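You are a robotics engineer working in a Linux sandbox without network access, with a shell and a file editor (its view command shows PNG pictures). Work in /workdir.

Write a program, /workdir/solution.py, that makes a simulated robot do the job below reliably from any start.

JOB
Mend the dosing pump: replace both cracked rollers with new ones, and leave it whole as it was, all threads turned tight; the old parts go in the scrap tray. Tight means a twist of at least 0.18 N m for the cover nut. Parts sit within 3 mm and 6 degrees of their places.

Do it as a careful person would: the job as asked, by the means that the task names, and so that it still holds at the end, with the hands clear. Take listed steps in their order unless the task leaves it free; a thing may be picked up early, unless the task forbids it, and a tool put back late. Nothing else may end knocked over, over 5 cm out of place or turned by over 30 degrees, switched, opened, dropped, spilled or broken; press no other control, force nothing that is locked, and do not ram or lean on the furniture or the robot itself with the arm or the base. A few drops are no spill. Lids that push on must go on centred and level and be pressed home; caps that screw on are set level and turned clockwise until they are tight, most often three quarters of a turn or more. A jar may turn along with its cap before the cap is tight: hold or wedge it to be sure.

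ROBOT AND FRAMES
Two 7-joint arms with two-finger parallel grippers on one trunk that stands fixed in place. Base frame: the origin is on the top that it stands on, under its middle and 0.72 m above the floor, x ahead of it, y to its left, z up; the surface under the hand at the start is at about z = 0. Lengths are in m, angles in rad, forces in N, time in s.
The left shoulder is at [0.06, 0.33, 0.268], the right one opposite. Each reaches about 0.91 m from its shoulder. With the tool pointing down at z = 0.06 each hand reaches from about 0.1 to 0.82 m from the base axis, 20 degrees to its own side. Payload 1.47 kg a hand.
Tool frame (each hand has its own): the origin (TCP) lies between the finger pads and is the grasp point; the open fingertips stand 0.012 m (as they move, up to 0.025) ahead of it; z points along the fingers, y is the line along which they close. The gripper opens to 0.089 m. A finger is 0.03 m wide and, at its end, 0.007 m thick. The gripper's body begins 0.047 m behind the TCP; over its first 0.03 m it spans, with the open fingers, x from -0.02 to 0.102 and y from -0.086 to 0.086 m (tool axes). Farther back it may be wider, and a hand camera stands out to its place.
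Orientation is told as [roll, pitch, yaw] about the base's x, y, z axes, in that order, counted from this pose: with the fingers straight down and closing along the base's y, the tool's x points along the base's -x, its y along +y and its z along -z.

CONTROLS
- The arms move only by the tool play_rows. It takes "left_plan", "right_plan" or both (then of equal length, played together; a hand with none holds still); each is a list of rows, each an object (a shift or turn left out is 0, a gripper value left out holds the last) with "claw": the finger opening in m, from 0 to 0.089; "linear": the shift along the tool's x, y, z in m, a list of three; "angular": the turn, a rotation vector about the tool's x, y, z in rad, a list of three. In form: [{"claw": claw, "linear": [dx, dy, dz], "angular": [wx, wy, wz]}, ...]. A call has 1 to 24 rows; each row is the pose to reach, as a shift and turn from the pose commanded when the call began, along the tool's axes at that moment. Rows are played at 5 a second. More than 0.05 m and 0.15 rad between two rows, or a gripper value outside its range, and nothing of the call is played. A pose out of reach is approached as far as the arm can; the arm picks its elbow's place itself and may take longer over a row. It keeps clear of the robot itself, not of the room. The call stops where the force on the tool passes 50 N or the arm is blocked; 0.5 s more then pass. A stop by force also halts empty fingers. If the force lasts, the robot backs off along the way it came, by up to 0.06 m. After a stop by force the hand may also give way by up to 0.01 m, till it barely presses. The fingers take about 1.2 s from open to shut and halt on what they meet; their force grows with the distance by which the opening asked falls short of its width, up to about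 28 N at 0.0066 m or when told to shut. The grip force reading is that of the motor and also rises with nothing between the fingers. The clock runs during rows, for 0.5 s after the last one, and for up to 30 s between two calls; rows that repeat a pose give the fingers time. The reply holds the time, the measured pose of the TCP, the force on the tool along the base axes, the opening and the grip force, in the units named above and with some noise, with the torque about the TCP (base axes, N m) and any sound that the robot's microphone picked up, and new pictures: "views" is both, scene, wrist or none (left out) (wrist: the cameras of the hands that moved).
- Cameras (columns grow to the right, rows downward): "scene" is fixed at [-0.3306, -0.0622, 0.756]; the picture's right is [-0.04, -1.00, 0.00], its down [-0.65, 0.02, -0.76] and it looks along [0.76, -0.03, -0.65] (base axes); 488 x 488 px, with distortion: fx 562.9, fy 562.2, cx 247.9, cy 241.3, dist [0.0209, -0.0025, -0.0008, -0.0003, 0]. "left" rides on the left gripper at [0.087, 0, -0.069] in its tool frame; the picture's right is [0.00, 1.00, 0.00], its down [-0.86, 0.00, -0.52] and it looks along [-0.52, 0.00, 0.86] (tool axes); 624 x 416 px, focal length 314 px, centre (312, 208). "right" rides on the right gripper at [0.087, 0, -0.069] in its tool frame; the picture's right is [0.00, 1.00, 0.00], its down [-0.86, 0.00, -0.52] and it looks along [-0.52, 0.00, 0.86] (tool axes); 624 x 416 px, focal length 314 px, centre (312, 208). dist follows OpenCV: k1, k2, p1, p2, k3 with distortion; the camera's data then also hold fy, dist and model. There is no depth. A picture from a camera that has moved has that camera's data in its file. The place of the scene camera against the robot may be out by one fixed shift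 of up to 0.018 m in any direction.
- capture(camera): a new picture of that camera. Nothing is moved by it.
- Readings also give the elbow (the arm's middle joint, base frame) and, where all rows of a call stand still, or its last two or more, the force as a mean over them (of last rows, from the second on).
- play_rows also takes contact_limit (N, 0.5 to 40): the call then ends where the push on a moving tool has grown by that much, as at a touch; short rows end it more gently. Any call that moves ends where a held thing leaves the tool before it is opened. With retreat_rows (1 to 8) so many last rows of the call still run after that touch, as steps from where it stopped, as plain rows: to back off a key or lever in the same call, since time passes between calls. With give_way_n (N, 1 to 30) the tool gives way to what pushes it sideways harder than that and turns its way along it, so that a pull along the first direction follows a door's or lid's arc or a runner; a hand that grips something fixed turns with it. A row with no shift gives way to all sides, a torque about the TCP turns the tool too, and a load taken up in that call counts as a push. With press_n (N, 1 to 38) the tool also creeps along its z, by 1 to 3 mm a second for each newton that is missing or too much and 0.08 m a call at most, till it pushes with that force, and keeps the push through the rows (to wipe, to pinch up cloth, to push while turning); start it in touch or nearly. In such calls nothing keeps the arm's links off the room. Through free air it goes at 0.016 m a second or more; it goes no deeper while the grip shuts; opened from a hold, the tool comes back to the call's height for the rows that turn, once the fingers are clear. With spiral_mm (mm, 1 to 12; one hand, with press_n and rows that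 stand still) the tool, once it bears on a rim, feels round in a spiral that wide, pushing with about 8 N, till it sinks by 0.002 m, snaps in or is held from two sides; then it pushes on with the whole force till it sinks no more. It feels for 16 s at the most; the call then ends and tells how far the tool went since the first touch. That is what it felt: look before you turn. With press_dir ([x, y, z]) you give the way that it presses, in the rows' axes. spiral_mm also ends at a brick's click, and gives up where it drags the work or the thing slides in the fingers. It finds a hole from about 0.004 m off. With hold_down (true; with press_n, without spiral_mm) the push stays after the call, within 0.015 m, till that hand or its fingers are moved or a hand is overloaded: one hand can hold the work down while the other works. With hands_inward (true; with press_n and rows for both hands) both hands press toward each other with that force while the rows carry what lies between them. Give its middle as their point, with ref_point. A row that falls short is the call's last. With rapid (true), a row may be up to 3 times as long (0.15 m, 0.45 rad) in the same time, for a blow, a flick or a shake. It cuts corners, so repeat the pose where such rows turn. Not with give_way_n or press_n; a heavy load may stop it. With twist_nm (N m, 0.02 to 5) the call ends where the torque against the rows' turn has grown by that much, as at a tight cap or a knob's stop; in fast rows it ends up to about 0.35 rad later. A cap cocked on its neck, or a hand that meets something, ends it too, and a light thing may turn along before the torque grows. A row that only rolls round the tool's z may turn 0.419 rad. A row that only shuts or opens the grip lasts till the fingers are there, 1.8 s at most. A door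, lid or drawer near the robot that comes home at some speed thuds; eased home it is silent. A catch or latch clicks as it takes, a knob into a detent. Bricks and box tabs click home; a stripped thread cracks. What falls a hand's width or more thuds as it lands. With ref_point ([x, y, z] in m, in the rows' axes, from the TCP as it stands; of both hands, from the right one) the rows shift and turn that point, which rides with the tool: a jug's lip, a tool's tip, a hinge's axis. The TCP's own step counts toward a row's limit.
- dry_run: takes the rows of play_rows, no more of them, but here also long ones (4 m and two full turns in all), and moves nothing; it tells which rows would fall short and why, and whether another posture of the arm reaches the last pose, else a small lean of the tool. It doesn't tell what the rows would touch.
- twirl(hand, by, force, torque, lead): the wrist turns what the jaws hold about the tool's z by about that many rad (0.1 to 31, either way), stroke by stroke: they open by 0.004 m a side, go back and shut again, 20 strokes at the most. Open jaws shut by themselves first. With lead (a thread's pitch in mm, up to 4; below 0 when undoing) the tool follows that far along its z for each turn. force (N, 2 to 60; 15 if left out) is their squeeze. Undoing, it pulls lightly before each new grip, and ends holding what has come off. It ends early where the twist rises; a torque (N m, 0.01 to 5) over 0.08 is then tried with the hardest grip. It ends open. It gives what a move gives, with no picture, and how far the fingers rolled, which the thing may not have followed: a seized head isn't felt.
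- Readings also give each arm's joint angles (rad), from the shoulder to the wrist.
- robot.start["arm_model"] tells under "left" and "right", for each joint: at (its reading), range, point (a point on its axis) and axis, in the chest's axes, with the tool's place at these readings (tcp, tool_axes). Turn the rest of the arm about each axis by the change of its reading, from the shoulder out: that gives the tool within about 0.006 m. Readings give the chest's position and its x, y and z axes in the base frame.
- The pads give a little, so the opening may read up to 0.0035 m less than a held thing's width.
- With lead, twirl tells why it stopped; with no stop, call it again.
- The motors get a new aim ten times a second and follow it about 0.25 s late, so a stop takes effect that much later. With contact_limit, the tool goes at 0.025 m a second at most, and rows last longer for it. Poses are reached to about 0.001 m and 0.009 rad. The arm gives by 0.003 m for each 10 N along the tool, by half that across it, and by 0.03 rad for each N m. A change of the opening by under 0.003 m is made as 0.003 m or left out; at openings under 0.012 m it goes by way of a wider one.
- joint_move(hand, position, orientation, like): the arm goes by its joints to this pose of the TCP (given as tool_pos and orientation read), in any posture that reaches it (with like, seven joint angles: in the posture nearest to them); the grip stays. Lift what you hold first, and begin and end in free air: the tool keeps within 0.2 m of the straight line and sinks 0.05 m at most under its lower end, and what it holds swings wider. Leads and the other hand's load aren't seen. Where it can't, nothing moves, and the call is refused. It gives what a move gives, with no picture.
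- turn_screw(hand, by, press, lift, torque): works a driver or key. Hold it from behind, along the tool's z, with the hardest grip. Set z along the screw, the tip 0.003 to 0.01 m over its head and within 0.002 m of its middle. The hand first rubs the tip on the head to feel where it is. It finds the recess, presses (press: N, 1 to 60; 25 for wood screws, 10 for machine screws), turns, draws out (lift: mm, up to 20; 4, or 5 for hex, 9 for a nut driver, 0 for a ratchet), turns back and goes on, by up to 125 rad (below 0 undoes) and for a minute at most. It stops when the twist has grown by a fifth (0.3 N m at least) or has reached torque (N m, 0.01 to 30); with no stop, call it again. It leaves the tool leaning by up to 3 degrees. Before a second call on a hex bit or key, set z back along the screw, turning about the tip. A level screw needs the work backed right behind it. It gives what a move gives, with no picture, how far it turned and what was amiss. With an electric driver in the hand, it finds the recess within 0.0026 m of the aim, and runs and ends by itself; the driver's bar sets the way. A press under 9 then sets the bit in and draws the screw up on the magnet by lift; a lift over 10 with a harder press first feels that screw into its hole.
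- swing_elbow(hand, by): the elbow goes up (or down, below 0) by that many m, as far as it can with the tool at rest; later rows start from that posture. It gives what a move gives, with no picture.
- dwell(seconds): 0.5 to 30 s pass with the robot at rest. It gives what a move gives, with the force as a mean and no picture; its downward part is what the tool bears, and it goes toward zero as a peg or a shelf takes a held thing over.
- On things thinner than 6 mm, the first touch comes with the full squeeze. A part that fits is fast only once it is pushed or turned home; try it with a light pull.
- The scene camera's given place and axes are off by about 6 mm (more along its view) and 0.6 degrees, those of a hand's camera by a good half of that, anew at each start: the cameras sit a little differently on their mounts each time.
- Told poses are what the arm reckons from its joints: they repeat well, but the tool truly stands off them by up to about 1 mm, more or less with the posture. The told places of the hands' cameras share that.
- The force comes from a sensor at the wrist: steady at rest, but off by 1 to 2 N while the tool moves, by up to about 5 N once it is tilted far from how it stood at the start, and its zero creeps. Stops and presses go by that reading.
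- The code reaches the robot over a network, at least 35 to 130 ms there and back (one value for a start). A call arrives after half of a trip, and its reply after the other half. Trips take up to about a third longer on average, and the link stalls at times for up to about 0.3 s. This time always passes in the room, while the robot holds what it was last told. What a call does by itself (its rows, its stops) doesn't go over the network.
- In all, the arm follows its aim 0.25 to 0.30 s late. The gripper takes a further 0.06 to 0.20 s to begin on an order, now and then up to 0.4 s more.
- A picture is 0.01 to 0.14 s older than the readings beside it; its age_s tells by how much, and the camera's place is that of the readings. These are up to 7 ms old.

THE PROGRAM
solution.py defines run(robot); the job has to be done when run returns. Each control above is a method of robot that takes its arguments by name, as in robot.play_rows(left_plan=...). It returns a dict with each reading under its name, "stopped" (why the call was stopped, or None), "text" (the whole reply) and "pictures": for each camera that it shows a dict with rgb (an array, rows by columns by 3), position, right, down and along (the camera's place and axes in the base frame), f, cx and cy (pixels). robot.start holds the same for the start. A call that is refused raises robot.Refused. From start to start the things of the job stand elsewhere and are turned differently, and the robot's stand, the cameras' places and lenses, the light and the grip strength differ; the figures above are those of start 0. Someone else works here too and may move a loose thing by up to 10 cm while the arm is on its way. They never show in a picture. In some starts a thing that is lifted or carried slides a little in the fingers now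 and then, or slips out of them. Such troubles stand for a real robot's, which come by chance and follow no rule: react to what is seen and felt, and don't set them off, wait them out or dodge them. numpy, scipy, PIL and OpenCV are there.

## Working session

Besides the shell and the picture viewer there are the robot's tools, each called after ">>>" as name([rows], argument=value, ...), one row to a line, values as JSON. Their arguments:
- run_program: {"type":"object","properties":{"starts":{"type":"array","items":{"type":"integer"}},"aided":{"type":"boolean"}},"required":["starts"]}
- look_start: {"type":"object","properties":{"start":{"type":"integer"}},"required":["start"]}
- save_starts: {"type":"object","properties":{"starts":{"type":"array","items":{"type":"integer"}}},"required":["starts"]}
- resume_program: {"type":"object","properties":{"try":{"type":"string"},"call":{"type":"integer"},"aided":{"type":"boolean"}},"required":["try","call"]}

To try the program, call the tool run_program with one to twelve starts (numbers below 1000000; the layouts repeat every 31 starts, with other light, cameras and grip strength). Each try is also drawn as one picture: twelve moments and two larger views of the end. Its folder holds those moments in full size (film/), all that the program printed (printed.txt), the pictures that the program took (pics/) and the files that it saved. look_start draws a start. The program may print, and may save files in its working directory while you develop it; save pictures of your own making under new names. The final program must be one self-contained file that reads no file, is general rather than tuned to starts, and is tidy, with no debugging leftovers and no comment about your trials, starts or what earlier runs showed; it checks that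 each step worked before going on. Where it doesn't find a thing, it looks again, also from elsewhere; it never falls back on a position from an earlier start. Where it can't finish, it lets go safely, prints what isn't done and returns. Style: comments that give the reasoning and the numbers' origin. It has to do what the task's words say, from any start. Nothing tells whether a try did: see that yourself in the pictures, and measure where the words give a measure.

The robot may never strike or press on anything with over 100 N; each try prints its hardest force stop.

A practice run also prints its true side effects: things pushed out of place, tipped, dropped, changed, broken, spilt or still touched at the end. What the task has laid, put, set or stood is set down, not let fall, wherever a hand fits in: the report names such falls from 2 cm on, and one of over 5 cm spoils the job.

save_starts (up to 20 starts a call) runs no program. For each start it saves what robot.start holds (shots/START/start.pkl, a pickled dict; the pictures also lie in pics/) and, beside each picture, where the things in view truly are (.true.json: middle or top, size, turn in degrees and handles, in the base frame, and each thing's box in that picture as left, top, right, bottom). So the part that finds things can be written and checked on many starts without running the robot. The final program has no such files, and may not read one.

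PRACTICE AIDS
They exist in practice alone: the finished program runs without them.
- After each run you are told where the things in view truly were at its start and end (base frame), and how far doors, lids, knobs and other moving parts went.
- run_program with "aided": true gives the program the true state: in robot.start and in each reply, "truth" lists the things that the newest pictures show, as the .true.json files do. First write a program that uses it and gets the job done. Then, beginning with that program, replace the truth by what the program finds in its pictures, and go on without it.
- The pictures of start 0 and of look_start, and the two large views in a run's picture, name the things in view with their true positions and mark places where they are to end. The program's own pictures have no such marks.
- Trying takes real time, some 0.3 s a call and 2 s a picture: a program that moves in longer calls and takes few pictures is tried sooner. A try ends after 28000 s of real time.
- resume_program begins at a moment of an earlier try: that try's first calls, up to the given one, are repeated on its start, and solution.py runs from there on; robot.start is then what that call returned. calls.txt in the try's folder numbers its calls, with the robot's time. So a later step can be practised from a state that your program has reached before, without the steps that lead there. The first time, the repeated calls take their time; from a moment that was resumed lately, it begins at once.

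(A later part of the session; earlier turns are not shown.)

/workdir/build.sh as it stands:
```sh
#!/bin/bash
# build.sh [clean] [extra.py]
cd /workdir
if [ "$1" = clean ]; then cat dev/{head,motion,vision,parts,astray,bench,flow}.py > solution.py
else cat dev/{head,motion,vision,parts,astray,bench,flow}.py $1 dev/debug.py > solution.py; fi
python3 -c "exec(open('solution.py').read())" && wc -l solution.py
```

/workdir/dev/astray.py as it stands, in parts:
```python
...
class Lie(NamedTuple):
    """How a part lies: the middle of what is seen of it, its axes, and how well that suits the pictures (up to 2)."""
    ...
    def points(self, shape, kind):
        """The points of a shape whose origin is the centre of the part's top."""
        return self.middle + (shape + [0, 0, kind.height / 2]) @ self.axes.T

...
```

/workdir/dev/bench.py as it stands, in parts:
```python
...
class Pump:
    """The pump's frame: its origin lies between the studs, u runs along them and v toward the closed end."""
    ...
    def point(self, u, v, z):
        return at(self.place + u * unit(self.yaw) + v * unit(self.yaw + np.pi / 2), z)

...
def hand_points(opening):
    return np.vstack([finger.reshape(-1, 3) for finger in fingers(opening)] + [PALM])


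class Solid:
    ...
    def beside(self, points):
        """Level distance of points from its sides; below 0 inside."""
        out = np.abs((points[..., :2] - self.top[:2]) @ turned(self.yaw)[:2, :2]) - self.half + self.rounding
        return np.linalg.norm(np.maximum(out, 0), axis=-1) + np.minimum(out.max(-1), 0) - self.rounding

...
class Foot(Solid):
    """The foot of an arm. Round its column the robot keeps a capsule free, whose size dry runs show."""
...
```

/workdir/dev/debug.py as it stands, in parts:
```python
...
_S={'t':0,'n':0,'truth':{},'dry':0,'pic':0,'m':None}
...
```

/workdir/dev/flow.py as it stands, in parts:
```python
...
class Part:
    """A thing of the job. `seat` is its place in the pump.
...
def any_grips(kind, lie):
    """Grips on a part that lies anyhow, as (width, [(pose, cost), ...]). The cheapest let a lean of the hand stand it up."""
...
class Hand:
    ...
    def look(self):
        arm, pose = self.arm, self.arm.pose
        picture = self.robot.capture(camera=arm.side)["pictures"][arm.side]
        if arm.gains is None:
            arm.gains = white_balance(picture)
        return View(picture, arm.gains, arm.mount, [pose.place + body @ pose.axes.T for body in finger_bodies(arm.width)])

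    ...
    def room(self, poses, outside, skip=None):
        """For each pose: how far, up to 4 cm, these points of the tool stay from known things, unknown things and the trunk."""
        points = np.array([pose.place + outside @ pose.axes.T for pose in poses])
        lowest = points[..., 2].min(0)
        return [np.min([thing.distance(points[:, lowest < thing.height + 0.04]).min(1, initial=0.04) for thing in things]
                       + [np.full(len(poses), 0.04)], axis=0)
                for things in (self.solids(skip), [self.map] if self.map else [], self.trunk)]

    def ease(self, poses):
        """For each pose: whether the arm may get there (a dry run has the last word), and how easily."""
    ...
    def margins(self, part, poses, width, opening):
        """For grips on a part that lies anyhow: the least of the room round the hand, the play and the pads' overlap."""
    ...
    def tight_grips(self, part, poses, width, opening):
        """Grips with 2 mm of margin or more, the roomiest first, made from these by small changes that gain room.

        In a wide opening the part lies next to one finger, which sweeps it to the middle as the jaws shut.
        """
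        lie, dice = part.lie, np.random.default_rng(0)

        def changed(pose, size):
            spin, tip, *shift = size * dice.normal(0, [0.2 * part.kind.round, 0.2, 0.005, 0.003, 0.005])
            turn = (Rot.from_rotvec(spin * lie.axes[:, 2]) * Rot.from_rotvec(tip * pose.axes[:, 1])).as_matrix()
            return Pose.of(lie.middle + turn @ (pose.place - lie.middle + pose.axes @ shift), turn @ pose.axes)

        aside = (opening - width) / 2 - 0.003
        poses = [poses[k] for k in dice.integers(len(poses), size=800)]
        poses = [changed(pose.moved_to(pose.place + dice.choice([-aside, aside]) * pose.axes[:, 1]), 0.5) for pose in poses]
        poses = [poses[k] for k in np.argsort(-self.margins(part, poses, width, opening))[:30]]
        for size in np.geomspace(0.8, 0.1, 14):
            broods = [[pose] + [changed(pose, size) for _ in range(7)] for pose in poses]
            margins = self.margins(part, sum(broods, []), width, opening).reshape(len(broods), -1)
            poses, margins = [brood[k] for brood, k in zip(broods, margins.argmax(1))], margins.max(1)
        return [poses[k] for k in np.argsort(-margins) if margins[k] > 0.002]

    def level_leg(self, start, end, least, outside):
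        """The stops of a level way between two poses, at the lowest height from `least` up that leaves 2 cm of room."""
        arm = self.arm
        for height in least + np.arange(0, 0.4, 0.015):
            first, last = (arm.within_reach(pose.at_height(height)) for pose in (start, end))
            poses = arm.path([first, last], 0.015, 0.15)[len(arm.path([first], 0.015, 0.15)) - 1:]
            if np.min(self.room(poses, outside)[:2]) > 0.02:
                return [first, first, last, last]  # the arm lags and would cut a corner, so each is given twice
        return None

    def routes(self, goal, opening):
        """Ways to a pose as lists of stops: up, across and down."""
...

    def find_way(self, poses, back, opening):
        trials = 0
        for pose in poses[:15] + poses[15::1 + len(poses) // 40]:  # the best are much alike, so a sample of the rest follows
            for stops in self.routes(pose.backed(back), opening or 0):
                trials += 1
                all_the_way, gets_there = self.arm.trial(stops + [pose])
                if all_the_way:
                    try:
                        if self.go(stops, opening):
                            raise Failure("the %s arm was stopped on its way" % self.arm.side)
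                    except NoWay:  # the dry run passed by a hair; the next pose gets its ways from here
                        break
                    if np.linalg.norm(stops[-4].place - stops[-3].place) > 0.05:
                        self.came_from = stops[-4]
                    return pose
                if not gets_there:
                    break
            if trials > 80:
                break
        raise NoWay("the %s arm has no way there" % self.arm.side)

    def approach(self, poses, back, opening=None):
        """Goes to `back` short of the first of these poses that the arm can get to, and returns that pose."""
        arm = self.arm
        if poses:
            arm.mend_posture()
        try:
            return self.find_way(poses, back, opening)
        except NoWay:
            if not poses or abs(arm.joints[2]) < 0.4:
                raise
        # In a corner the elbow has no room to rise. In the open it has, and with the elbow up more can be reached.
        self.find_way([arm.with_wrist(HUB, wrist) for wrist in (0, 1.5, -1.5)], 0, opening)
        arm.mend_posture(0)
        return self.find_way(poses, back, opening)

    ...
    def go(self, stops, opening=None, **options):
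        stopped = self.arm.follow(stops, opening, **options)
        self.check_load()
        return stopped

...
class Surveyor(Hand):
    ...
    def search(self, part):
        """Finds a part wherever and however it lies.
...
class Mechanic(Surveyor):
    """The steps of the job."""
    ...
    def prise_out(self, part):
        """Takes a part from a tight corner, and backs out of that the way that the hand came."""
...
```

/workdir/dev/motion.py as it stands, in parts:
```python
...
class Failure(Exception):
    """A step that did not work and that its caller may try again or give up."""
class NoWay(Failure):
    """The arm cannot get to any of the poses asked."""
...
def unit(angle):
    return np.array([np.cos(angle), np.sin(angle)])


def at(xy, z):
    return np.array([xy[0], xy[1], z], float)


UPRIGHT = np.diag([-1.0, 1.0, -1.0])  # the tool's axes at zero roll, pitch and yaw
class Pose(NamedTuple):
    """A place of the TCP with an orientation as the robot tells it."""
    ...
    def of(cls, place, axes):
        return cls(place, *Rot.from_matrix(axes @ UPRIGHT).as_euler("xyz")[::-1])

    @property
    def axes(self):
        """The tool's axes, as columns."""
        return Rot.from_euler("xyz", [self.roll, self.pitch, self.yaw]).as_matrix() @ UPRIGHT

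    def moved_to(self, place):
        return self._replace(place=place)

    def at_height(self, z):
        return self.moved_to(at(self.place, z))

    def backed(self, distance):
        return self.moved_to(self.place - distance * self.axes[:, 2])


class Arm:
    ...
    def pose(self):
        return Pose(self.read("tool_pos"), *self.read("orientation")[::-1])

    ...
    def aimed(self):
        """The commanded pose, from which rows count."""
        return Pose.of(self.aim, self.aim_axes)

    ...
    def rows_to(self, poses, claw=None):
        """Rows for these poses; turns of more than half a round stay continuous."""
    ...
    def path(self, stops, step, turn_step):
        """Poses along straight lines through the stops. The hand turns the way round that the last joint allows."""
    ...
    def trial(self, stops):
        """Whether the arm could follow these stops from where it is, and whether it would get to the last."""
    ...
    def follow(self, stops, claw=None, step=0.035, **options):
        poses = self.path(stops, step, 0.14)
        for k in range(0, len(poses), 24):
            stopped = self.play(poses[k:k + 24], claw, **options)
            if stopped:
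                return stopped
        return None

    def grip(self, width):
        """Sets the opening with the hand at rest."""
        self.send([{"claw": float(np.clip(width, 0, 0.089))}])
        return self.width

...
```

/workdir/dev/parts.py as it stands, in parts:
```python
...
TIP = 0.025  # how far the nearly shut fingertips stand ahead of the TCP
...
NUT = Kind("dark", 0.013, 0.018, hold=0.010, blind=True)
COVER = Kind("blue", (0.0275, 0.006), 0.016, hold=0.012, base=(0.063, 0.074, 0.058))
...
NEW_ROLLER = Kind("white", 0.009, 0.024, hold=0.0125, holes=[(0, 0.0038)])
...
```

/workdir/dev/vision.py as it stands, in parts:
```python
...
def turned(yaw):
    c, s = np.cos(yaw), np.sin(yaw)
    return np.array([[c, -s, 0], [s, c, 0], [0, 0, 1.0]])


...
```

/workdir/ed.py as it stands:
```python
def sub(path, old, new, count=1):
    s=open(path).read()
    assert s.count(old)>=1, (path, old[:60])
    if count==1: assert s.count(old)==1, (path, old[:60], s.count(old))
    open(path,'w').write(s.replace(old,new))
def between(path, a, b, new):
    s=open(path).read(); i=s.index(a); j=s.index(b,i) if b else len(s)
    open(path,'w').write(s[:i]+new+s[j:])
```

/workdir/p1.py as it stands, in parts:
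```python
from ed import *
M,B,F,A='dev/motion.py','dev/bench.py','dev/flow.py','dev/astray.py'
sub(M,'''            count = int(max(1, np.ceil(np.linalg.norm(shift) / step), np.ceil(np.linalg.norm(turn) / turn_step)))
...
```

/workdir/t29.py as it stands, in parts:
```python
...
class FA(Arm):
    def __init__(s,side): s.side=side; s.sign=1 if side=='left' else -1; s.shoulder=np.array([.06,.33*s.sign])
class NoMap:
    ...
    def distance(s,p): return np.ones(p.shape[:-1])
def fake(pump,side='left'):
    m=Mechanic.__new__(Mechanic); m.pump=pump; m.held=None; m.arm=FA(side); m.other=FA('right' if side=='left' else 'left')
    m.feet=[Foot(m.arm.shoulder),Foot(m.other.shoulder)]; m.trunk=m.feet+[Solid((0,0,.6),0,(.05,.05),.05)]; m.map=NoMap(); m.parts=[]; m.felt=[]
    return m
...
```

```bash
cd /workdir && cat > p2.py <<'E'
from ed import *
M,B,F,A='dev/motion.py','dev/bench.py','dev/flow.py','dev/astray.py'
sub(M,'''        return cls(place, *Rot.from_matrix(axes @ UPRIGHT).as_euler("xyz")[::-1])
''','''        m = axes @ UPRIGHT
        return cls(place, np.arctan2(m[1, 0], m[0, 0]), np.arcsin(np.clip(-m[2, 0], -1, 1)), np.arctan2(m[2, 1], m[2, 2]))
''')
E
python3 p2.py; cat > t30.py <<'E'
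from t29 import *
m=fake(Pump((0.162,-0.15),-np.pi/2))
part=Part('new roller',NEW_ROLLER,(0.076,-0.254,0.027),0,'astray'); part.lie=Lie(part.top-[0,0,.012],turned(0.3)); m.parts=[part]
for w,y,p,sh,d in ((.06,230,-.3,-11,13),(.06,230,-.3,-11,8),(.07,225,-.35,-13,13),(.085,235,-.25,-11,5)):
    ax=Pose(None,np.radians(y),p).axes; tip=part.top-[0,0,d/1000]-sh/1000*ax[:,0]-ax[:,1]*(w/2-.012); pose=Pose(tip-TIP*ax[:,2],np.radians(y),p)
    H=hand_points(w); W=pose.place+H@ax.T; dd=m.feet[1].distance(W)
    print(m.margins(part,[pose],.018,w),m.room([pose],H,part),m.ease([pose])[0],H[dd.argmin()],'fingers',dd[H[:,2]>-.04].min(), np.round((part.lie.middle-pose.place)@pose.axes*1000,1))
    print([(round(z,3),round(dd[(H[:,2]<=z)&(H[:,2]>z-.02)].min()*1000,1)) for z in np.arange(0.025,-.2,-.02)])
E
python3 t30.py
```

```text
[-0.00434634] [array([0.00292148]), array([0.04]), array([-0.00534634])] [ True] [-0.059  0.019 -0.081] fingers 0.003352578449806909 [-11.3  18.   24. ]
[(np.float64(0.025), np.float64(3.8)), (np.float64(0.005), np.float64(3.4)), (np.float64(-0.015), np.float64(6.4)), (np.float64(-0.035), np.float64(12.2)), (np.float64(-0.055), np.float64(13.1)), (np.float64(-0.075), np.float64(-5.3)), (np.float64(-0.095), np.float64(-1.3)), (np.float64(-0.115), np.float64(4.0)), (np.float64(-0.135), np.float64(9.5)), (np.float64(-0.155), np.float64(15.1)), (np.float64(-0.175), np.float64(35.1)), (np.float64(-0.195), np.float64(38.2))]
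[-0.00434634] [array([0.00307567]), array([0.04]), array([-0.00534634])] [ True] [-0.059  0.019 -0.081] fingers 0.00252778634847034 [-9.8 18.  28.8]
[(np.float64(0.025), np.float64(2.5)), (np.float64(0.005), np.float64(2.6)), (np.float64(-0.015), np.float64(6.4)), (np.float64(-0.035), np.float64(12.2)), (np.float64(-0.055), np.float64(13.1)), (np.float64(-0.075), np.float64(-5.3)), (np.float64(-0.095), np.float64(-1.3)), (np.float64(-0.115), np.float64(4.0)), (np.float64(-0.135), np.float64(9.5)), (np.float64(-0.155), np.float64(15.1)), (np.float64(-0.175), np.float64(35.1)), (np.float64(-0.195), np.float64(38.2))]
[-0.00236657] [array([-0.00236657]), array([0.04]), array([0.00418561])] [ True] [-0.0154375  0.049625   0.001    ] fingers 0.004185612203774447 [-13.3  23.   24.1]
[(np.float64(0.025), np.float64(4.5)), (np.float64(0.005), np.float64(4.2)), (np.float64(-0.015), np.float64(7.3)), (np.float64(-0.035), np.float64(16.4)), (np.float64(-0.055), np.float64(17.4)), (np.float64(-0.075), np.float64(4.4)), (np.float64(-0.095), np.float64(8.8)), (np.float64(-0.115), np.float64(14.7)), (np.float64(-0.135), np.float64(20.8)), (np.float64(-0.155), np.float64(27.1)), (np.float64(-0.175), np.float64(46.0)), (np.float64(-0.195), np.float64(50.1))]
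[-0.00282543] [array([0.00464284]), array([0.04]), array([-0.00382543])] [ True] [-0.059  0.019 -0.081] fingers 0.003101382451769011 [-9.3 30.5 31.8]
[(np.float64(0.025), np.float64(3.1)), (np.float64(0.005), np.float64(3.4)), (np.float64(-0.015), np.float64(7.0)), (np.float64(-0.035), np.float64(12.7)), (np.float64(-0.055), np.float64(12.7)), (np.float64(-0.075), np.float64(-3.8)), (np.float64(-0.095), np.float64(-0.7)), (np.float64(-0.115), np.float64(3.5)), (np.float64(-0.135), np.float64(7.8)), (np.float64(-0.155), np.float64(12.2)), (np.float64(-0.175), np.float64(29.7)), (np.float64(-0.195), np.float64(31.8))]
```

```bash
cd /workdir && grep -n "pick_up\|put_in\|lay_aside\|scrap\|FAIL" runs/028_start238/log.txt | grep -v "\->" | head -30; grep -v dry_run runs/028_start238/calls.txt | awk 'NR>120 && NR<200' | cut -c1-110 | grep -n capture; grep "measure_pump ->" runs/028_start238/log.txt; grep "free_spots\|survey ->" runs/028_start238/log.txt | cut -c1-200
```

```text
34:[55 111s] lay_aside nut
60:[127 236s] lay_aside nut
70:[137 259s] lay_aside cover
81:[149 284s] lay_aside rotor cap
91:[159 302s] lay_aside rotor bar
101:[169 322s] scrap cracked roller
108:[175 327s]   seen scrap [3.9, -1.3, 0.0] 0.81 err [-3.4, 2.0, 0.0] tilt 0 dyaw -0
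117:[185 346s] scrap cracked roller
121:[188 351s]   seen scrap [3.8, -0.5, 0.0] 0.75 err [-3.4, 2.0, 0.0] tilt 0 dyaw -0
124:[192 357s] pick_up new roller
133:[200 369s] put_in new roller
141:[207 378s] pick_up new roller
149:[212 378s]  FAIL pick_up the left arm has no way there
179:[229 424s]  FAIL gather the fingers cannot get at the new roller
183:[231 436s]  FAIL fetch the fingers cannot get at the new roller
190:[232 440s]  FAIL gather the fingers cannot get at the new roller
315:[335 647s]  FAIL gather the fingers cannot get at the new roller
319:[337 657s]  FAIL fetch the fingers cannot get at the new roller
324:[337 657s]  FAIL gather the fingers cannot get at the new roller
365:[369 718s] lay_aside new roller
369:[371 727s]  FAIL lay_aside the new roller slipped out of the fingers
370:[371 727s]  FAIL gather the new roller slipped out of the fingers
375:[374 738s]  FAIL fetch the new roller slipped out of the fingers
638:[613 1131s] lay_aside new roller
839:[794 1273s]  FAIL gather the fingers cannot get at the new roller
31:175 327.3 s capture
42:188 350.8 s capture
48:195 362.7 s capture
51:198 365.9 s capture
55:203 372.4 s capture
59:207 377.8 s capture
64:218 403.1 s capture
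66:225 417.1 s capture
69:229 424.2 s capture
77:238 454.5 s capture
79:241 467.5 s capture
[14 24s]   measure_pump -> ([161.6, -149.5], -1.57, 'err', [([-0.4, 0.5], (0.001))], 'mount', [0.0023, 0.0006, 0.002, -0.0007, 0.0005, 0.0001], 'gains', [0.98, 1.007, 1.012], 'left')
[21 35s]   free_spots -> [([290.0, 35.0], 165), ([290.0, 35.0], 0), ([290.0, 35.0], 75)]
[21 35s]   survey -> [([139.0, 186.0, 33.0], 'err [-3.4, 2.0, 0.0] tilt 0 dyaw -0'), ([188.0, 70.0, 27.0], 'err [-2.3, 0.4, 0.0] tilt 0 dyaw -54'), ([75.0, -254.0, 27.0], 'err [-1.3, 0.1, 0.0] tilt 0 
[55 111s]   free_spots -> [([295.0, -150.0], 0), ([295.0, -115.0], 0), ([295.0, -185.0], 0)]
[127 236s]   free_spots -> [([295.0, -150.0], 0), ([295.0, -115.0], 0), ([295.0, -185.0], 0)]
[137 259s]   free_spots -> [([290.0, 35.0], 165), ([290.0, 35.0], 0), ([290.0, 35.0], 75)]
[149 284s]   free_spots -> [([290.0, -150.0], 0), ([290.0, -115.0], 0), ([290.0, -185.0], 0)]
[159 302s]   free_spots -> [([295.0, -150.0], 90), ([295.0, -150.0], 105), ([295.0, -150.0], 75)]
[369 718s]   free_spots -> [([290.0, -150.0], 0), ([290.0, -115.0], 0), ([305.0, -185.0], 0)]
[613 1131s]   free_spots -> [([290.0, -150.0], 0), ([290.0, -115.0], 0), ([290.0, -185.0], 0)]
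```

```bash
cd /workdir && cat > dev/e9.py <<'E'
class NoMap:
    height=0
    in_clutter=None
    def distance(s,p): return np.ones(p.shape[:-1])
    def look_up(s,i,p): return 0
def run(robot):
    m=Mechanic.__new__(Mechanic); _S['m']=m
    robot.start.setdefault('arm_model',{s:{'point':[[0.06,0.33*k,0]]} for s,k in (('left',1),('right',-1))})
    Mechanic.__init__(m,robot); arm=m.arm
    m.pump=Pump((0.1616,-0.1495),-1.57); m.map=NoMap(); arm.mount=np.array([0.0023, 0.0006, 0.002, -0.0007, 0.0005, 0.0001]); arm.gains=np.array([0.98, 1.007, 1.012],np.float32)
    part=Part('new roller',NEW_ROLLER,(0.075,-0.254,0.027),0,'bench',m.pump.point(.0205,.01,.077),0.041)
    m.parts=[part,Part('cover',COVER,(.29,.035,.077),np.radians(165),'bench'),Part('nut',NUT,(.295,-.15,.021),0,'bench')]
    def dist(self,points):
        z=points[...,2]
        return np.hypot(self.beside(points)+self.RADIUS,np.maximum(0.052-z,0))-0.070+np.clip((z-0.07)*0.5,0,0.012)
    Foot.distance=dist
    tg=Mechanic.tight_grips
    def tg2(self,p,ps,w,o):
        R=tg(self,p,ps,w,o)
        for q,g in zip(R[:12],self.margins(p,R[:12],w,o) if R else []):
            H=hand_points(o); W=q.place+H@q.axes.T; r=np.linalg.norm(W[:,:2]-[.06,-.33],axis=1); hi=H[:,2]<-.04
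            print('m%.1f y%.0f p%.2f r%.2f'%(g*1000,np.degrees(q.yaw)%360,q.pitch,q.roll),np.round((p.lie.middle-q.place)@q.axes*1000,1),'palm r %.0f'%(r[hi].min()*1000))
        return R
    Mechanic.tight_grips=tg2
    m.prise_out(part)
    m.look()
GUARD_N,GUARD_S=200,500
E
./build.sh dev/e9.py
```

```text
2167 solution.py
```

>>> resume_program(try="028_start238", call=207, aided=true)

```text
start 238: the program ran to its end; ended at 413 s after 4 calls; force stops 0; side effects: none; picture: runs/032_start238/film.png
truly, at the start (base frame, m): pump tube middle [0.16, -0.15, 0.063], turned -90.0 degrees; roller middle [0.076, -0.254, 0.015], turned -103.0 degrees; roller middle [0.19, 0.07, 0.015], turned -36.0 degrees; rotor bar middle [0.172, -0.15, 0.082], turned -90.0 degrees; pump cover middle [0.162, -0.15, 0.088], turned -90.0 degrees; rotor cap middle [0.172, -0.15, 0.094], turned -90.0 degrees; cover nut middle [0.162, -0.088, 0.118], turned -90.0 degrees; cover nut middle [0.162, -0.212, 0.118], turned -90.0 degrees; scrap top [0.142, 0.184, 0.007], turned 72.0 degrees; leaflet middle [0.495, -0.02, 0.133], turned -100.0 degrees; scrap screen middle [0.248, -0.442, 0.017], turned 1.0 degrees; scrap screen middle [0.25, -0.603, 0.017], turned -1.0 degrees; scrap tray middle [0.142, 0.184, 0.018], turned 72.0 degrees
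truly, at the end (base frame, m): pump tube middle [0.16, -0.15, 0.063], turned -90.0 degrees; roller middle [0.076, -0.254, 0.015], turned -103.0 degrees; roller middle [0.172, -0.13, 0.065], turned -55.0 degrees; rotor bar middle [0.285, -0.011, 0.008], turned -75.0 degrees; pump cover middle [0.325, 0.435, 0.037], turned 0.0 degrees; rotor cap middle [0.22, -0.021, 0.01], turned -80.0 degrees; cover nut middle [0.158, 0.009, 0.012], turned -25.0 degrees; cover nut middle [0.285, -0.255, 0.012], turned -29.0 degrees; cracked roller middle [0.16, 0.179, 0.019], turned -120.0 degrees; cracked roller middle [0.15, 0.15, 0.019], turned -120.0 degrees; scrap top [0.142, 0.184, 0.007], turned 72.0 degrees; scrap screen middle [0.248, -0.442, 0.017], turned 1.0 degrees; leaflet middle [0.495, -0.02, 0.133], turned -100.0 degrees; scrap screen middle [0.25, -0.603, 0.017], turned -1.0 degrees; rinse arm middle [0.157, -0.565, 0.014], turned -90.0 degrees; wash arm middle [0.093, -0.56, 0.016], turned -90.0 degrees
         ~~~~^^^^^^^^^^^^^^^^^^^^^^^^^^^^^^^
  File "solution.py", line 2038, in run
    m.prise_out(part)
    ~~~~~~~~~~~^^^^^^
  File "solution.py", line 2108, in g
    try: r=f(self,*a,**kw)
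           ~^^^^^^^^^^^^^^
  File "solution.py", line 1708, in prise_out
    raise NoWay("no grip on the %s has room" % part.name)
<run_path>.NoWay: no grip on the new roller has room
calls 4 dry 2 robot 383 s wall 58 s
```

```bash
cd /workdir && cut -c1-220 runs/032_start238/log.txt | head -30
```

```text
[0 0s] prise_out new roller
[2 383s]   approach -> ([230.0, -254.0, 300.0], 0, 0.45, 0.0, 'room', [40.0, 40.0, 40.0], 'q', [1.3, 0.7, -0.4, 0.8, 0.6, 1.8, -2.1])
[3 383s]   pic {"p": [0.2304, -0.2547, 0.2998], "o": [0.002, 0.449, -0.002], "w": 0.0399}
[3 383s]   recognise -> (True, [75.0, -254.0, 27.0], 'err [-1.0, 0.0, 0.0] tilt 0 dyaw -77')
[3 383s]   tight_grips -> ((0.018), (0.026), 0, '')
[3 383s]   tight_grips -> ((0.018), (0.063), 1, [2.7])
m2.7 y231 p-0.26 r0.00 [-10.2  19.5  29.7] palm r 62
[4 383s]   dry 16 : row 7, 8, 9, 10, 11, 12, 13, 14, 15, 16 (row 7: the arm would meet the other arm; short by 0.014 m and 0.367 rad; another posture of the arm reaches the last pose
[4 383s]  FAIL prise_out no grip on the new roller has room
CRASH Traceback (most recent call last):
  File "solution.py", line 2161, in run
    try: _run(_Guard(robot,GUARD_N,GUARD_S))
         ~~~~^^^^^^^^^^^^^^^^^^^^^^^^^^^^^^^
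  File "solution.py", line 2038, in run
    m.prise_out(part)
    ~~~~~~~~~~~^^^^^^
  File "solution.py", line 2108, in g
    try: r=f(self,*a,**kw)
           ~^^^^^^^^^^^^^^
  File "solution.py", line 1708, in prise_out
    raise NoWay("no grip on the %s has room" % part.name)
<run_path>.NoWay: no grip on the new roller has room
```

```bash
cd /workdir && cat > p3.py <<'E'
from ed import *
M,B,F,A='dev/motion.py','dev/bench.py','dev/flow.py','dev/astray.py'
between(F,"        poses = [poses[k] for k in np.argsort(-self.margins(part, poses, width, opening))[:30]]","    def level_leg",'''        margins = self.margins(part, poses, width, opening)
        for size, kept in zip(np.geomspace(0.8, 0.1, 18), np.geomspace(100, 10, 18).astype(int)):
            broods = [[poses[k]] + [changed(poses[k], size) for _ in range(300 // kept)] for k in np.argsort(-margins)[:kept]]
            margins = self.margins(part, sum(broods, []), width, opening).reshape(kept, -1)
            poses, margins = [brood[k] for brood, k in zip(broods, margins.argmax(1))], margins.max(1)
        return [poses[k] for k in np.argsort(-margins) if margins[k] > 0.002]

''')
between(F,"    def find_way(self","    def approach(self",'''    def ways(self, poses, back, opening):
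        """(pose, stops) for the ways to `back` short of these poses that pass a dry run."""
        sample = poses[:15] + poses[15::1 + len(poses) // 40]  # the best are much alike
        # A pose that the first way does not end at is most likely out of reach; only the best get a second chance.
        for chosen, patient, trials in ((sample, False, 80), (poses[:3], True, 18)):
            for pose in chosen:
                for stops in self.routes(pose.backed(back), opening) if trials > 0 else []:
                    trials -= 1
                    all_the_way, gets_there = self.arm.trial(stops + [pose])
                    if all_the_way:
                        yield pose, stops
                    if all_the_way or not (gets_there or patient):
                        break

    def find_way(self, poses, back, opening):
        for pose, stops in self.ways(poses, back, opening or 0):
            with suppress(NoWay):  # if the dry run has passed by a hair, the next pose gets its ways from here
                if self.go(stops, opening):
                    raise Failure("the %s arm was stopped on its way" % self.arm.side)
                if np.linalg.norm(stops[-4].place - stops[-3].place) > 0.05:
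                    self.came_from = stops[-4]
                return pose
        raise NoWay("the %s arm has no way there" % self.arm.side)

''')
E
python3 p3.py; cat > t30.py <<'E'
from t29 import *
def dist(self,points):
    z=points[...,2]
    return np.hypot(self.beside(points)+self.RADIUS,np.maximum(0.052-z,0))-0.070+np.clip((z-0.07)*0.5,0,float(sys.argv[1]))
Foot.distance=dist
m=fake(Pump((0.162,-0.15),-np.pi/2))
for h in (0,0.1,0.2):
  part=Part('new roller',NEW_ROLLER,(0.076,-0.254,0.027),0,'astray'); part.lie=Lie(part.top-[0,0,.012],turned(h)); m.parts=[part]
  (width,choices),=any_grips(part.kind,part.lie); t=time.time(); o=float(sys.argv[2])
  R=m.tight_grips(part,[p for p,_ in choices],width,o); print(len(R),'%.0fs'%(time.time()-t))
  for p,g in list(zip(R,m.margins(part,R,width,o) if R else []))[:3]: print('   m%.1f y%.0f p%.2f r%.2f'%(g*1000,np.degrees(p.yaw)%360,p.pitch,p.roll),np.round((part.lie.middle-p.place)@p.axes*1000,1))
E
(python3 t30.py 0 0.075 >o1.txt; python3 t30.py 0.012 0.075 >>o1.txt) & python3 t30.py 0.012 0.063 > o2.txt; wait; cat o1.txt o2.txt
```

```text
0 34s
3 33s
   m2.7 y229 p-0.33 r-0.00 [-8.8 25.3 31.5]
   m2.5 y228 p-0.33 r-0.00 [-9.9 25.3 28.4]
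   m2.4 y227 p-0.32 r0.00 [-10.3  26.1  27.2]
3 33s
   m2.7 y228 p-0.32 r0.00 [-9.5 25.4 29.8]
   m2.4 y227 p-0.32 r0.00 [-10.7  26.1  26.5]
   m2.4 y227 p-0.32 r-0.00 [-9.8 26.1 28.6]
9 32s
   m3.6 y237 p-0.26 r0.00 [-8.1 24.7 30.9]
   m3.5 y235 p-0.24 r0.00 [-9.6 24.1 28.2]
   m3.3 y236 p-0.23 r-0.00 [-8.9 24.4 31.5]
6 31s
   m3.8 y239 p-0.26 r0.00 [-8.  23.  31.9]
   m3.3 y243 p-0.28 r0.00 [-5.2 25.2 32.8]
   m3.0 y228 p-0.32 r0.00 [-10.5  22.1  25.8]
10 30s
   m3.8 y239 p-0.25 r-0.00 [-7.7 24.7 32.8]
   m3.8 y236 p-0.25 r-0.00 [-8.7 23.8 30.3]
   m3.6 y239 p-0.27 r-0.00 [-8.3 20.7 31.9]
7 32s
   m3.3 y237 p-0.27 r-0.00 [-8.4 19.1 31.8]
   m3.2 y233 p-0.31 r0.00 [-8.8 10.2 30.8]
   m2.9 y230 p-0.26 r0.00 [-10.4  18.8  27. ]
10 31s
   m3.5 y238 p-0.28 r-0.00 [-8.  18.4 33. ]
   m3.2 y235 p-0.28 r0.00 [-8.5 15.9 31.9]
   m3.1 y239 p-0.28 r0.00 [-8.6 16.4 33.2]
10 32s
   m3.2 y235 p-0.26 r-0.00 [-9.2 18.2 31. ]
   m3.2 y234 p-0.27 r-0.00 [-8.6 18.8 32. ]
   m3.2 y232 p-0.30 r0.00 [-9.5 13.3 28.6]
```

```bash
cd /workdir && ./build.sh dev/e9.py
```

```text
2170 solution.py
```

>>> resume_program(try="028_start238", call=207, aided=true)

```text
start 238: the program ran to its end; ended at 467 s after 44 calls; force stops 0; side effects: none; picture: runs/033_start238/film.png
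truly, at the start (base frame, m): pump tube middle [0.16, -0.15, 0.063], turned -90.0 degrees; roller middle [0.076, -0.254, 0.015], turned -103.0 degrees; roller middle [0.19, 0.07, 0.015], turned -36.0 degrees; rotor bar middle [0.172, -0.15, 0.082], turned -90.0 degrees; pump cover middle [0.162, -0.15, 0.088], turned -90.0 degrees; rotor cap middle [0.172, -0.15, 0.094], turned -90.0 degrees; cover nut middle [0.162, -0.088, 0.118], turned -90.0 degrees; cover nut middle [0.162, -0.212, 0.118], turned -90.0 degrees; scrap top [0.142, 0.184, 0.007], turned 72.0 degrees; leaflet middle [0.495, -0.02, 0.133], turned -100.0 degrees; scrap screen middle [0.248, -0.442, 0.017], turned 1.0 degrees; scrap screen middle [0.25, -0.603, 0.017], turned -1.0 degrees; scrap tray middle [0.142, 0.184, 0.018], turned 72.0 degrees
truly, at the end (base frame, m): pump tube middle [0.16, -0.15, 0.063], turned -90.0 degrees; roller middle [0.076, -0.254, 0.015], turned -103.0 degrees; roller middle [0.172, -0.13, 0.065], turned -55.0 degrees; rotor bar middle [0.285, -0.011, 0.008], turned -75.0 degrees; pump cover middle [0.325, 0.435, 0.037], turned 0.0 degrees; rotor cap middle [0.22, -0.021, 0.01], turned -80.0 degrees; cover nut middle [0.158, 0.009, 0.012], turned -25.0 degrees; cover nut middle [0.285, -0.255, 0.012], turned -29.0 degrees; cracked roller middle [0.16, 0.179, 0.019], turned -120.0 degrees; cracked roller middle [0.15, 0.15, 0.019], turned -120.0 degrees; scrap top [0.142, 0.184, 0.007], turned 72.0 degrees; scrap screen middle [0.248, -0.442, 0.017], turned 1.0 degrees; wash arm middle [0.093, -0.56, 0.016], turned -90.0 degrees; rinse arm middle [0.157, -0.565, 0.014], turned -90.0 degrees; scrap tray middle [0.142, 0.184, 0.018], turned 72.0 degrees; scrap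 screen middle [0.25, -0.603, 0.017], turned -1.0 degrees
         ~~~~^^^^^^^^^^^^^^^^^^^^^^^^^^^^^^^
  File "solution.py", line 2041, in run
    m.prise_out(part)
    ~~~~~~~~~~~^^^^^^
  File "solution.py", line 2111, in g
    try: r=f(self,*a,**kw)
           ~^^^^^^^^^^^^^^
  File "solution.py", line 1711, in prise_out
    raise NoWay("no grip on the %s has room" % part.name)
<run_path>.NoWay: no grip on the new roller has room
calls 44 dry 38 robot 467 s wall 139 s
```

```bash
cd /workdir && cut -c1-220 runs/033_start238/log.txt | head -50
```

```text
[0 0s] prise_out new roller
[2 382s]   approach -> ([230.0, -254.0, 300.0], 0, 0.45, 0.0, 'room', [40.0, 40.0, 40.0], 'q', [1.3, 0.7, -0.4, 0.8, 0.6, 1.8, -2.1])
[3 382s]   pic {"p": [0.2305, -0.2546, 0.3006], "o": [0.002, 0.454, 0.002], "w": 0.0399}
[3 382s]   recognise -> (True, [74.8, -253.9, 27.0], 'err [-1.2, 0.1, 0.0] tilt 0 dyaw -77')
[3 382s]   tight_grips -> ((0.018), (0.026), 4, [3.3, 3.2, 3.0, 2.1])
m3.3 y237 p-0.34 r-0.00 [-7.3 -0.2 31.8] palm r 61
m3.2 y237 p-0.33 r0.00 [-7.4  0.1 31.9] palm r 61
m3.0 y238 p-0.33 r-0.00 [-7.7 -1.  32.3] palm r 61
m2.1 y247 p-0.30 r0.00 [-6.  -0.8 34.4] palm r 59
[4 382s]   dry 16 : row 7, 8, 9, 10, 11, 12, 13, 14, 15, 16 (row 7: the arm would meet the other arm; short by 0.012 m and 0.367 rad; no clear posture reaches the last pose from here
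[5 382s]   dry 16 : row 7, 8, 9, 10, 11, 12, 13, 14, 15, 16 (row 7: the arm would meet the other arm; short by 0.012 m and 0.384 rad; no clear posture reaches the last pose from here
[6 382s]   dry 16 : row 7, 8, 9, 10, 11, 12, 13, 14, 15, 16 (row 7: the arm would meet the other arm; short by 0.012 m and 0.367 rad; no clear posture reaches the last pose from here
[7 382s]   dry 16 : row 7, 8, 9, 10, 11, 12, 13, 14, 15, 16 (row 7: the arm would meet the other arm; short by 0.015 m and 0.454 rad; no clear posture reaches the last pose from here
[8 382s]   dry 16 : row 7, 8, 9, 10, 11, 12, 13, 14, 15, 16 (row 7: the arm would meet the other arm; short by 0.012 m and 0.367 rad; no clear posture reaches the last pose from here
[9 382s]   dry 19 : row 19 (row 19: the arm would meet the robot's body; short by 0.022 m and 0.0 rad; no clear posture reaches the last pose from here)
[10 382s]   dry 20 : row 20 (row 20: the arm would meet the robot's body; short by 0.022 m and 0.0 rad; no clear posture reaches the last pose from here)
[11 382s]   dry 19 : row 19 (row 19: the arm would meet the robot's body; short by 0.022 m and 0.0 rad; no clear posture reaches the last pose from here)
[12 382s]   dry 20 : row 20 (row 20: the arm would meet the robot's body; short by 0.022 m and 0.0 rad; no clear posture reaches the last pose from here)
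[13 382s]   dry 20 : row 20 (row 20: the arm would meet the robot's body; short by 0.022 m and 0.0 rad; no clear posture reaches the last pose from here)
[14 382s]   dry 16 : row 7, 8, 9, 10, 11, 12, 13, 14, 15, 16 (row 7: the arm would meet the other arm; short by 0.012 m and 0.384 rad; no clear posture reaches the last pose from here
[15 382s]   dry 19 : row 19 (row 19: the arm would meet the robot's body; short by 0.022 m and 0.0 rad; no clear posture reaches the last pose from here)
[16 382s]   dry 20 : row 20 (row 20: the arm would meet the robot's body; short by 0.022 m and 0.0 rad; no clear posture reaches the last pose from here)
[17 382s]   dry 19 : row 19 (row 19: the arm would meet the robot's body; short by 0.022 m and 0.0 rad; no clear posture reaches the last pose from here)
[18 382s]   dry 20 : row 20 (row 20: the arm would meet the robot's body; short by 0.022 m and 0.0 rad; no clear posture reaches the last pose from here)
[19 382s]   dry 20 : row 20 (row 20: the arm would meet the robot's body; short by 0.022 m and 0.0 rad; no clear posture reaches the last pose from here)
[20 382s]   dry 16 : row 7, 8, 9, 10, 11, 12, 13, 14, 15, 16 (row 7: the arm would meet the other arm; short by 0.012 m and 0.367 rad; no clear posture reaches the last pose from here
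[21 382s]   dry 19 : row 19 (row 19: the arm would meet the robot's body; short by 0.022 m and 0.0 rad; no clear posture reaches the last pose from here)
[22 382s]   dry 20 : row 20 (row 20: the arm would meet the robot's body; short by 0.021 m and 0.0 rad; no clear posture reaches the last pose from here)
[23 382s]   dry 19 : row 19 (row 19: the arm would meet the robot's body; short by 0.021 m and 0.0 rad; no clear posture reaches the last pose from here)
[24 382s]   dry 20 : row 20 (row 20: the arm would meet the robot's body; short by 0.021 m and 0.0 rad; no clear posture reaches the last pose from here)
[25 382s]   dry 20 : row 20 (row 20: the arm would meet the robot's body; short by 0.021 m and 0.0 rad; no clear posture reaches the last pose from here)
[25 382s]   tight_grips -> ((0.018), (0.063), 6, [3.3, 2.9, 2.8, 2.4, 2.2])
m3.3 y244 p-0.36 r-0.00 [ -0.  -16.8  32.6] palm r 60
m2.9 y234 p-0.27 r0.00 [-8.6 19.6 32.5] palm r 62
m2.8 y230 p-0.32 r0.00 [-9.5 17.6 27.7] palm r 66
m2.4 y239 p-0.29 r0.00 [-9.2 13.1 33.6] palm r 61
m2.2 y246 p-0.30 r-0.00 [-4.8 14.5 34. ] palm r 59
m2.2 y247 p-0.36 r0.00 [  0.1 -20.1  32.3] palm r 60
[26 382s]   dry 16 : row 7, 8, 9, 10, 11, 12, 13, 14, 16 (row 7: the arm would meet the other arm; short by 0.01 m and 0.332 rad; no clear posture reaches the last pose from here)
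[27 382s]   dry 16 : row 7, 8, 9, 10, 11, 12, 13, 14, 15, 16 (row 7: the arm would meet the other arm; short by 0.015 m and 0.384 rad; another posture of the arm reaches the last pose
[28 382s]   dry 16 : row 7, 8, 9, 10, 11, 12, 13, 14, 15, 16 (row 7: the arm would meet the other arm; short by 0.013 m and 0.349 rad; another posture of the arm reaches the last pose
[29 382s]   dry 16 : row 7, 8, 9, 10, 11, 12, 13, 14, 15, 16 (row 7: the arm would meet the other arm; short by 0.015 m and 0.419 rad; another posture of the arm reaches the last pose
[30 382s]   dry 16 : row 7, 8, 9, 10, 11, 12, 13, 14, 15, 16 (row 7: the arm would meet the other arm; short by 0.019 m and 0.524 rad; another posture of the arm reaches the last pose
[31 382s]   dry 16 : row 7, 8, 9, 10, 11, 12, 13, 14, 16 (row 7: the arm would meet the other arm; short by 0.009 m and 0.314 rad; no clear posture reaches the last pose from here)
[32 382s]   dry 16 : row 7, 8, 9, 10, 11, 12, 13, 14, 16 (row 7: the arm would meet the other arm; short by 0.01 m and 0.332 rad; no clear posture reaches the last pose from here)
[33 382s]   dry 19 : row 19 (row 19: the arm would meet the robot's body; short by 0.032 m and 0.0 rad; no clear posture reaches the last pose from here)
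[34 382s]   dry 20 : row 20 (row 20: the arm would meet the robot's body; short by 0.031 m and 0.0 rad; no clear posture reaches the last pose from here)
[35 382s]   dry 19 : row 19 (row 19: the arm would meet the robot's body; short by 0.032 m and 0.0 rad; no clear posture reaches the last pose from here)
[36 382s]   dry 20 : row 20 (row 20: the arm would meet the robot's body; short by 0.032 m and 0.0 rad; no clear posture reaches the last pose from here)
[37 382s]   dry 20 : row 20 (row 20: the arm would meet the robot's body; short by 0.032 m and 0.0 rad; no clear posture reaches the last pose from here)
```

```bash
cd /workdir && cut -c1-220 runs/033_start238/log.txt | sed -n 51,62p
```

```text
[38 382s]   dry 16 : row 7, 8, 9, 10, 11, 12, 13, 14, 15, 16 (row 7: the arm would meet the other arm; short by 0.015 m and 0.384 rad; another posture of the arm reaches the last pose
[39 382s]   dry 19 : row 16, 17, 19 (row 16: the arm would meet the other arm; short by 0.022 m and 0.367 rad; another posture of the arm reaches the last pose)
[43 465s]   approach -> ([69.0, -229.0, 44.0], -126, (-0.27), (0.0), 'room', [1.0, 40.0, 2.0], 'q', [1.3, 0.3, 0.2, 2.1, 0.2, 0.5, 2.2])
[44 467s]    play_rows {'contact_limit': 4} None ["left hand out of reach, approached as far as the arm can: row 7 (row 7: the arm would meet the robot's body; short by 0.004 m and 0.0 rad)"] p [72.2, -225.1, 56.9] F [0.
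[44 467s]  FAIL prise_out no grip on the new roller has room
CRASH Traceback (most recent call last):
  File "solution.py", line 2164, in run
    try: _run(_Guard(robot,GUARD_N,GUARD_S))
         ~~~~^^^^^^^^^^^^^^^^^^^^^^^^^^^^^^^
  File "solution.py", line 2041, in run
    m.prise_out(part)
    ~~~~~~~~~~~^^^^^^
```

```bash
cd /workdir && cat > dev/e10.py <<'E'
import pickle
def run(robot):
    m=Mechanic.__new__(Mechanic); _S['m']=m
    robot.start.setdefault('arm_model',{s:{'point':[[0.06,0.33*k,0]]} for s,k in (('left',1),('right',-1))})
    Mechanic.__init__(m,robot); arm=m.arm
    arm.follow([arm.aimed.at_height(0.25),Pose(np.array([0.17,-0.1,0.25]),np.radians(235)),Pose(np.array([0.06,-0.15,0.22]),np.radians(235),-0.2)])
    arm.grip(0.04)
    rng=np.random.default_rng(1); S=m.other.shoulder; out=[]
    def probe(yaw,pitch,roll,w,z,az,claw=True):
        o=unit(az); P=[Pose(at(S+r*o,z),yaw,pitch,roll).backed(TIP) for r in (0.16,0.12,0.07)]
        poses=arm.path(P[:1],0.2,1.5)+P[1:]
        t=robot.dry_run(left_plan=arm.rows_to(poses,w if claw else None))['text']
        g=re.search(r'\(row (\d+): ([^;]*); short by ([\d.]+) m and ([\d.]+)',t)
        if not g: return None
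        k=int(g.group(1))-1
        if k<len(poses)-2: return None
        p=poses[k].moved_to(poses[k].place+at(o,0)*float(g.group(3)))
        out.append((p.place,yaw,pitch,roll,w,claw,g.group(2),float(g.group(4)))); return round(1000*np.linalg.norm((p.place+TIP*p.axes[:,2])[:2]-S))
    print('claw test',[(w,c,probe(np.radians(235),-0.3,0,w,0.025,1.5,c)) for w in (0.02,0.04,0.08) for c in (True,False)])
    for _ in range(170):
        probe(np.radians(rng.uniform(195,285)),rng.uniform(-0.55,-0.05),rng.choice([0,0,rng.uniform(-.3,.3)]),rng.choice([0.0,0.026,0.045,0.063,0.085]),rng.uniform(0.008,0.06),np.radians(rng.uniform(75,105)))
    pickle.dump(out,open('probe.pkl','wb'))
GUARD_N,GUARD_S=300,500
E
./build.sh dev/e10.py
```

```text
2166 solution.py
```

>>> resume_program(try="028_start238", call=207, aided=true)

```text
start 238: the program ran to its end; ended at 403 s after 179 calls; force stops 0; side effects: none; picture: runs/034_start238/film.png
truly, at the start (base frame, m): pump tube middle [0.16, -0.15, 0.063], turned -90.0 degrees; roller middle [0.076, -0.254, 0.015], turned -103.0 degrees; roller middle [0.19, 0.07, 0.015], turned -36.0 degrees; rotor bar middle [0.172, -0.15, 0.082], turned -90.0 degrees; pump cover middle [0.162, -0.15, 0.088], turned -90.0 degrees; rotor cap middle [0.172, -0.15, 0.094], turned -90.0 degrees; cover nut middle [0.162, -0.088, 0.118], turned -90.0 degrees; cover nut middle [0.162, -0.212, 0.118], turned -90.0 degrees; scrap top [0.142, 0.184, 0.007], turned 72.0 degrees; leaflet middle [0.495, -0.02, 0.133], turned -100.0 degrees; scrap screen middle [0.248, -0.442, 0.017], turned 1.0 degrees; scrap screen middle [0.25, -0.603, 0.017], turned -1.0 degrees; scrap tray middle [0.142, 0.184, 0.018], turned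 72.0 degrees
truly, at the end (base frame, m): pump tube middle [0.16, -0.15, 0.063], turned -90.0 degrees; roller middle [0.076, -0.254, 0.015], turned -103.0 degrees; roller middle [0.172, -0.13, 0.065], turned -55.0 degrees; rotor bar middle [0.285, -0.011, 0.008], turned -75.0 degrees; pump cover middle [0.325, 0.435, 0.037], turned 0.0 degrees; rotor cap middle [0.22, -0.021, 0.01], turned -80.0 degrees; cover nut middle [0.158, 0.009, 0.012], turned -25.0 degrees; cover nut middle [0.285, -0.255, 0.012], turned -29.0 degrees; cracked roller middle [0.16, 0.179, 0.019], turned -120.0 degrees; cracked roller middle [0.15, 0.15, 0.019], turned -120.0 degrees; scrap top [0.142, 0.184, 0.007], turned 72.0 degrees; scrap tray middle [0.142, 0.184, 0.018], turned 72.0 degrees; scrap screen middle [0.248, -0.442, 0.017], turned 1.0 degrees; scrap screen middle [0.25, -0.603, 0.017], turned -1.0 degrees
claw test [(0.02, True, 94), (0.02, False, 94), (0.04, True, 94), (0.04, False, 94), (0.08, True, 94), (0.08, False, 94)]
calls 179 dry 176 robot 386 s wall 65 s
```

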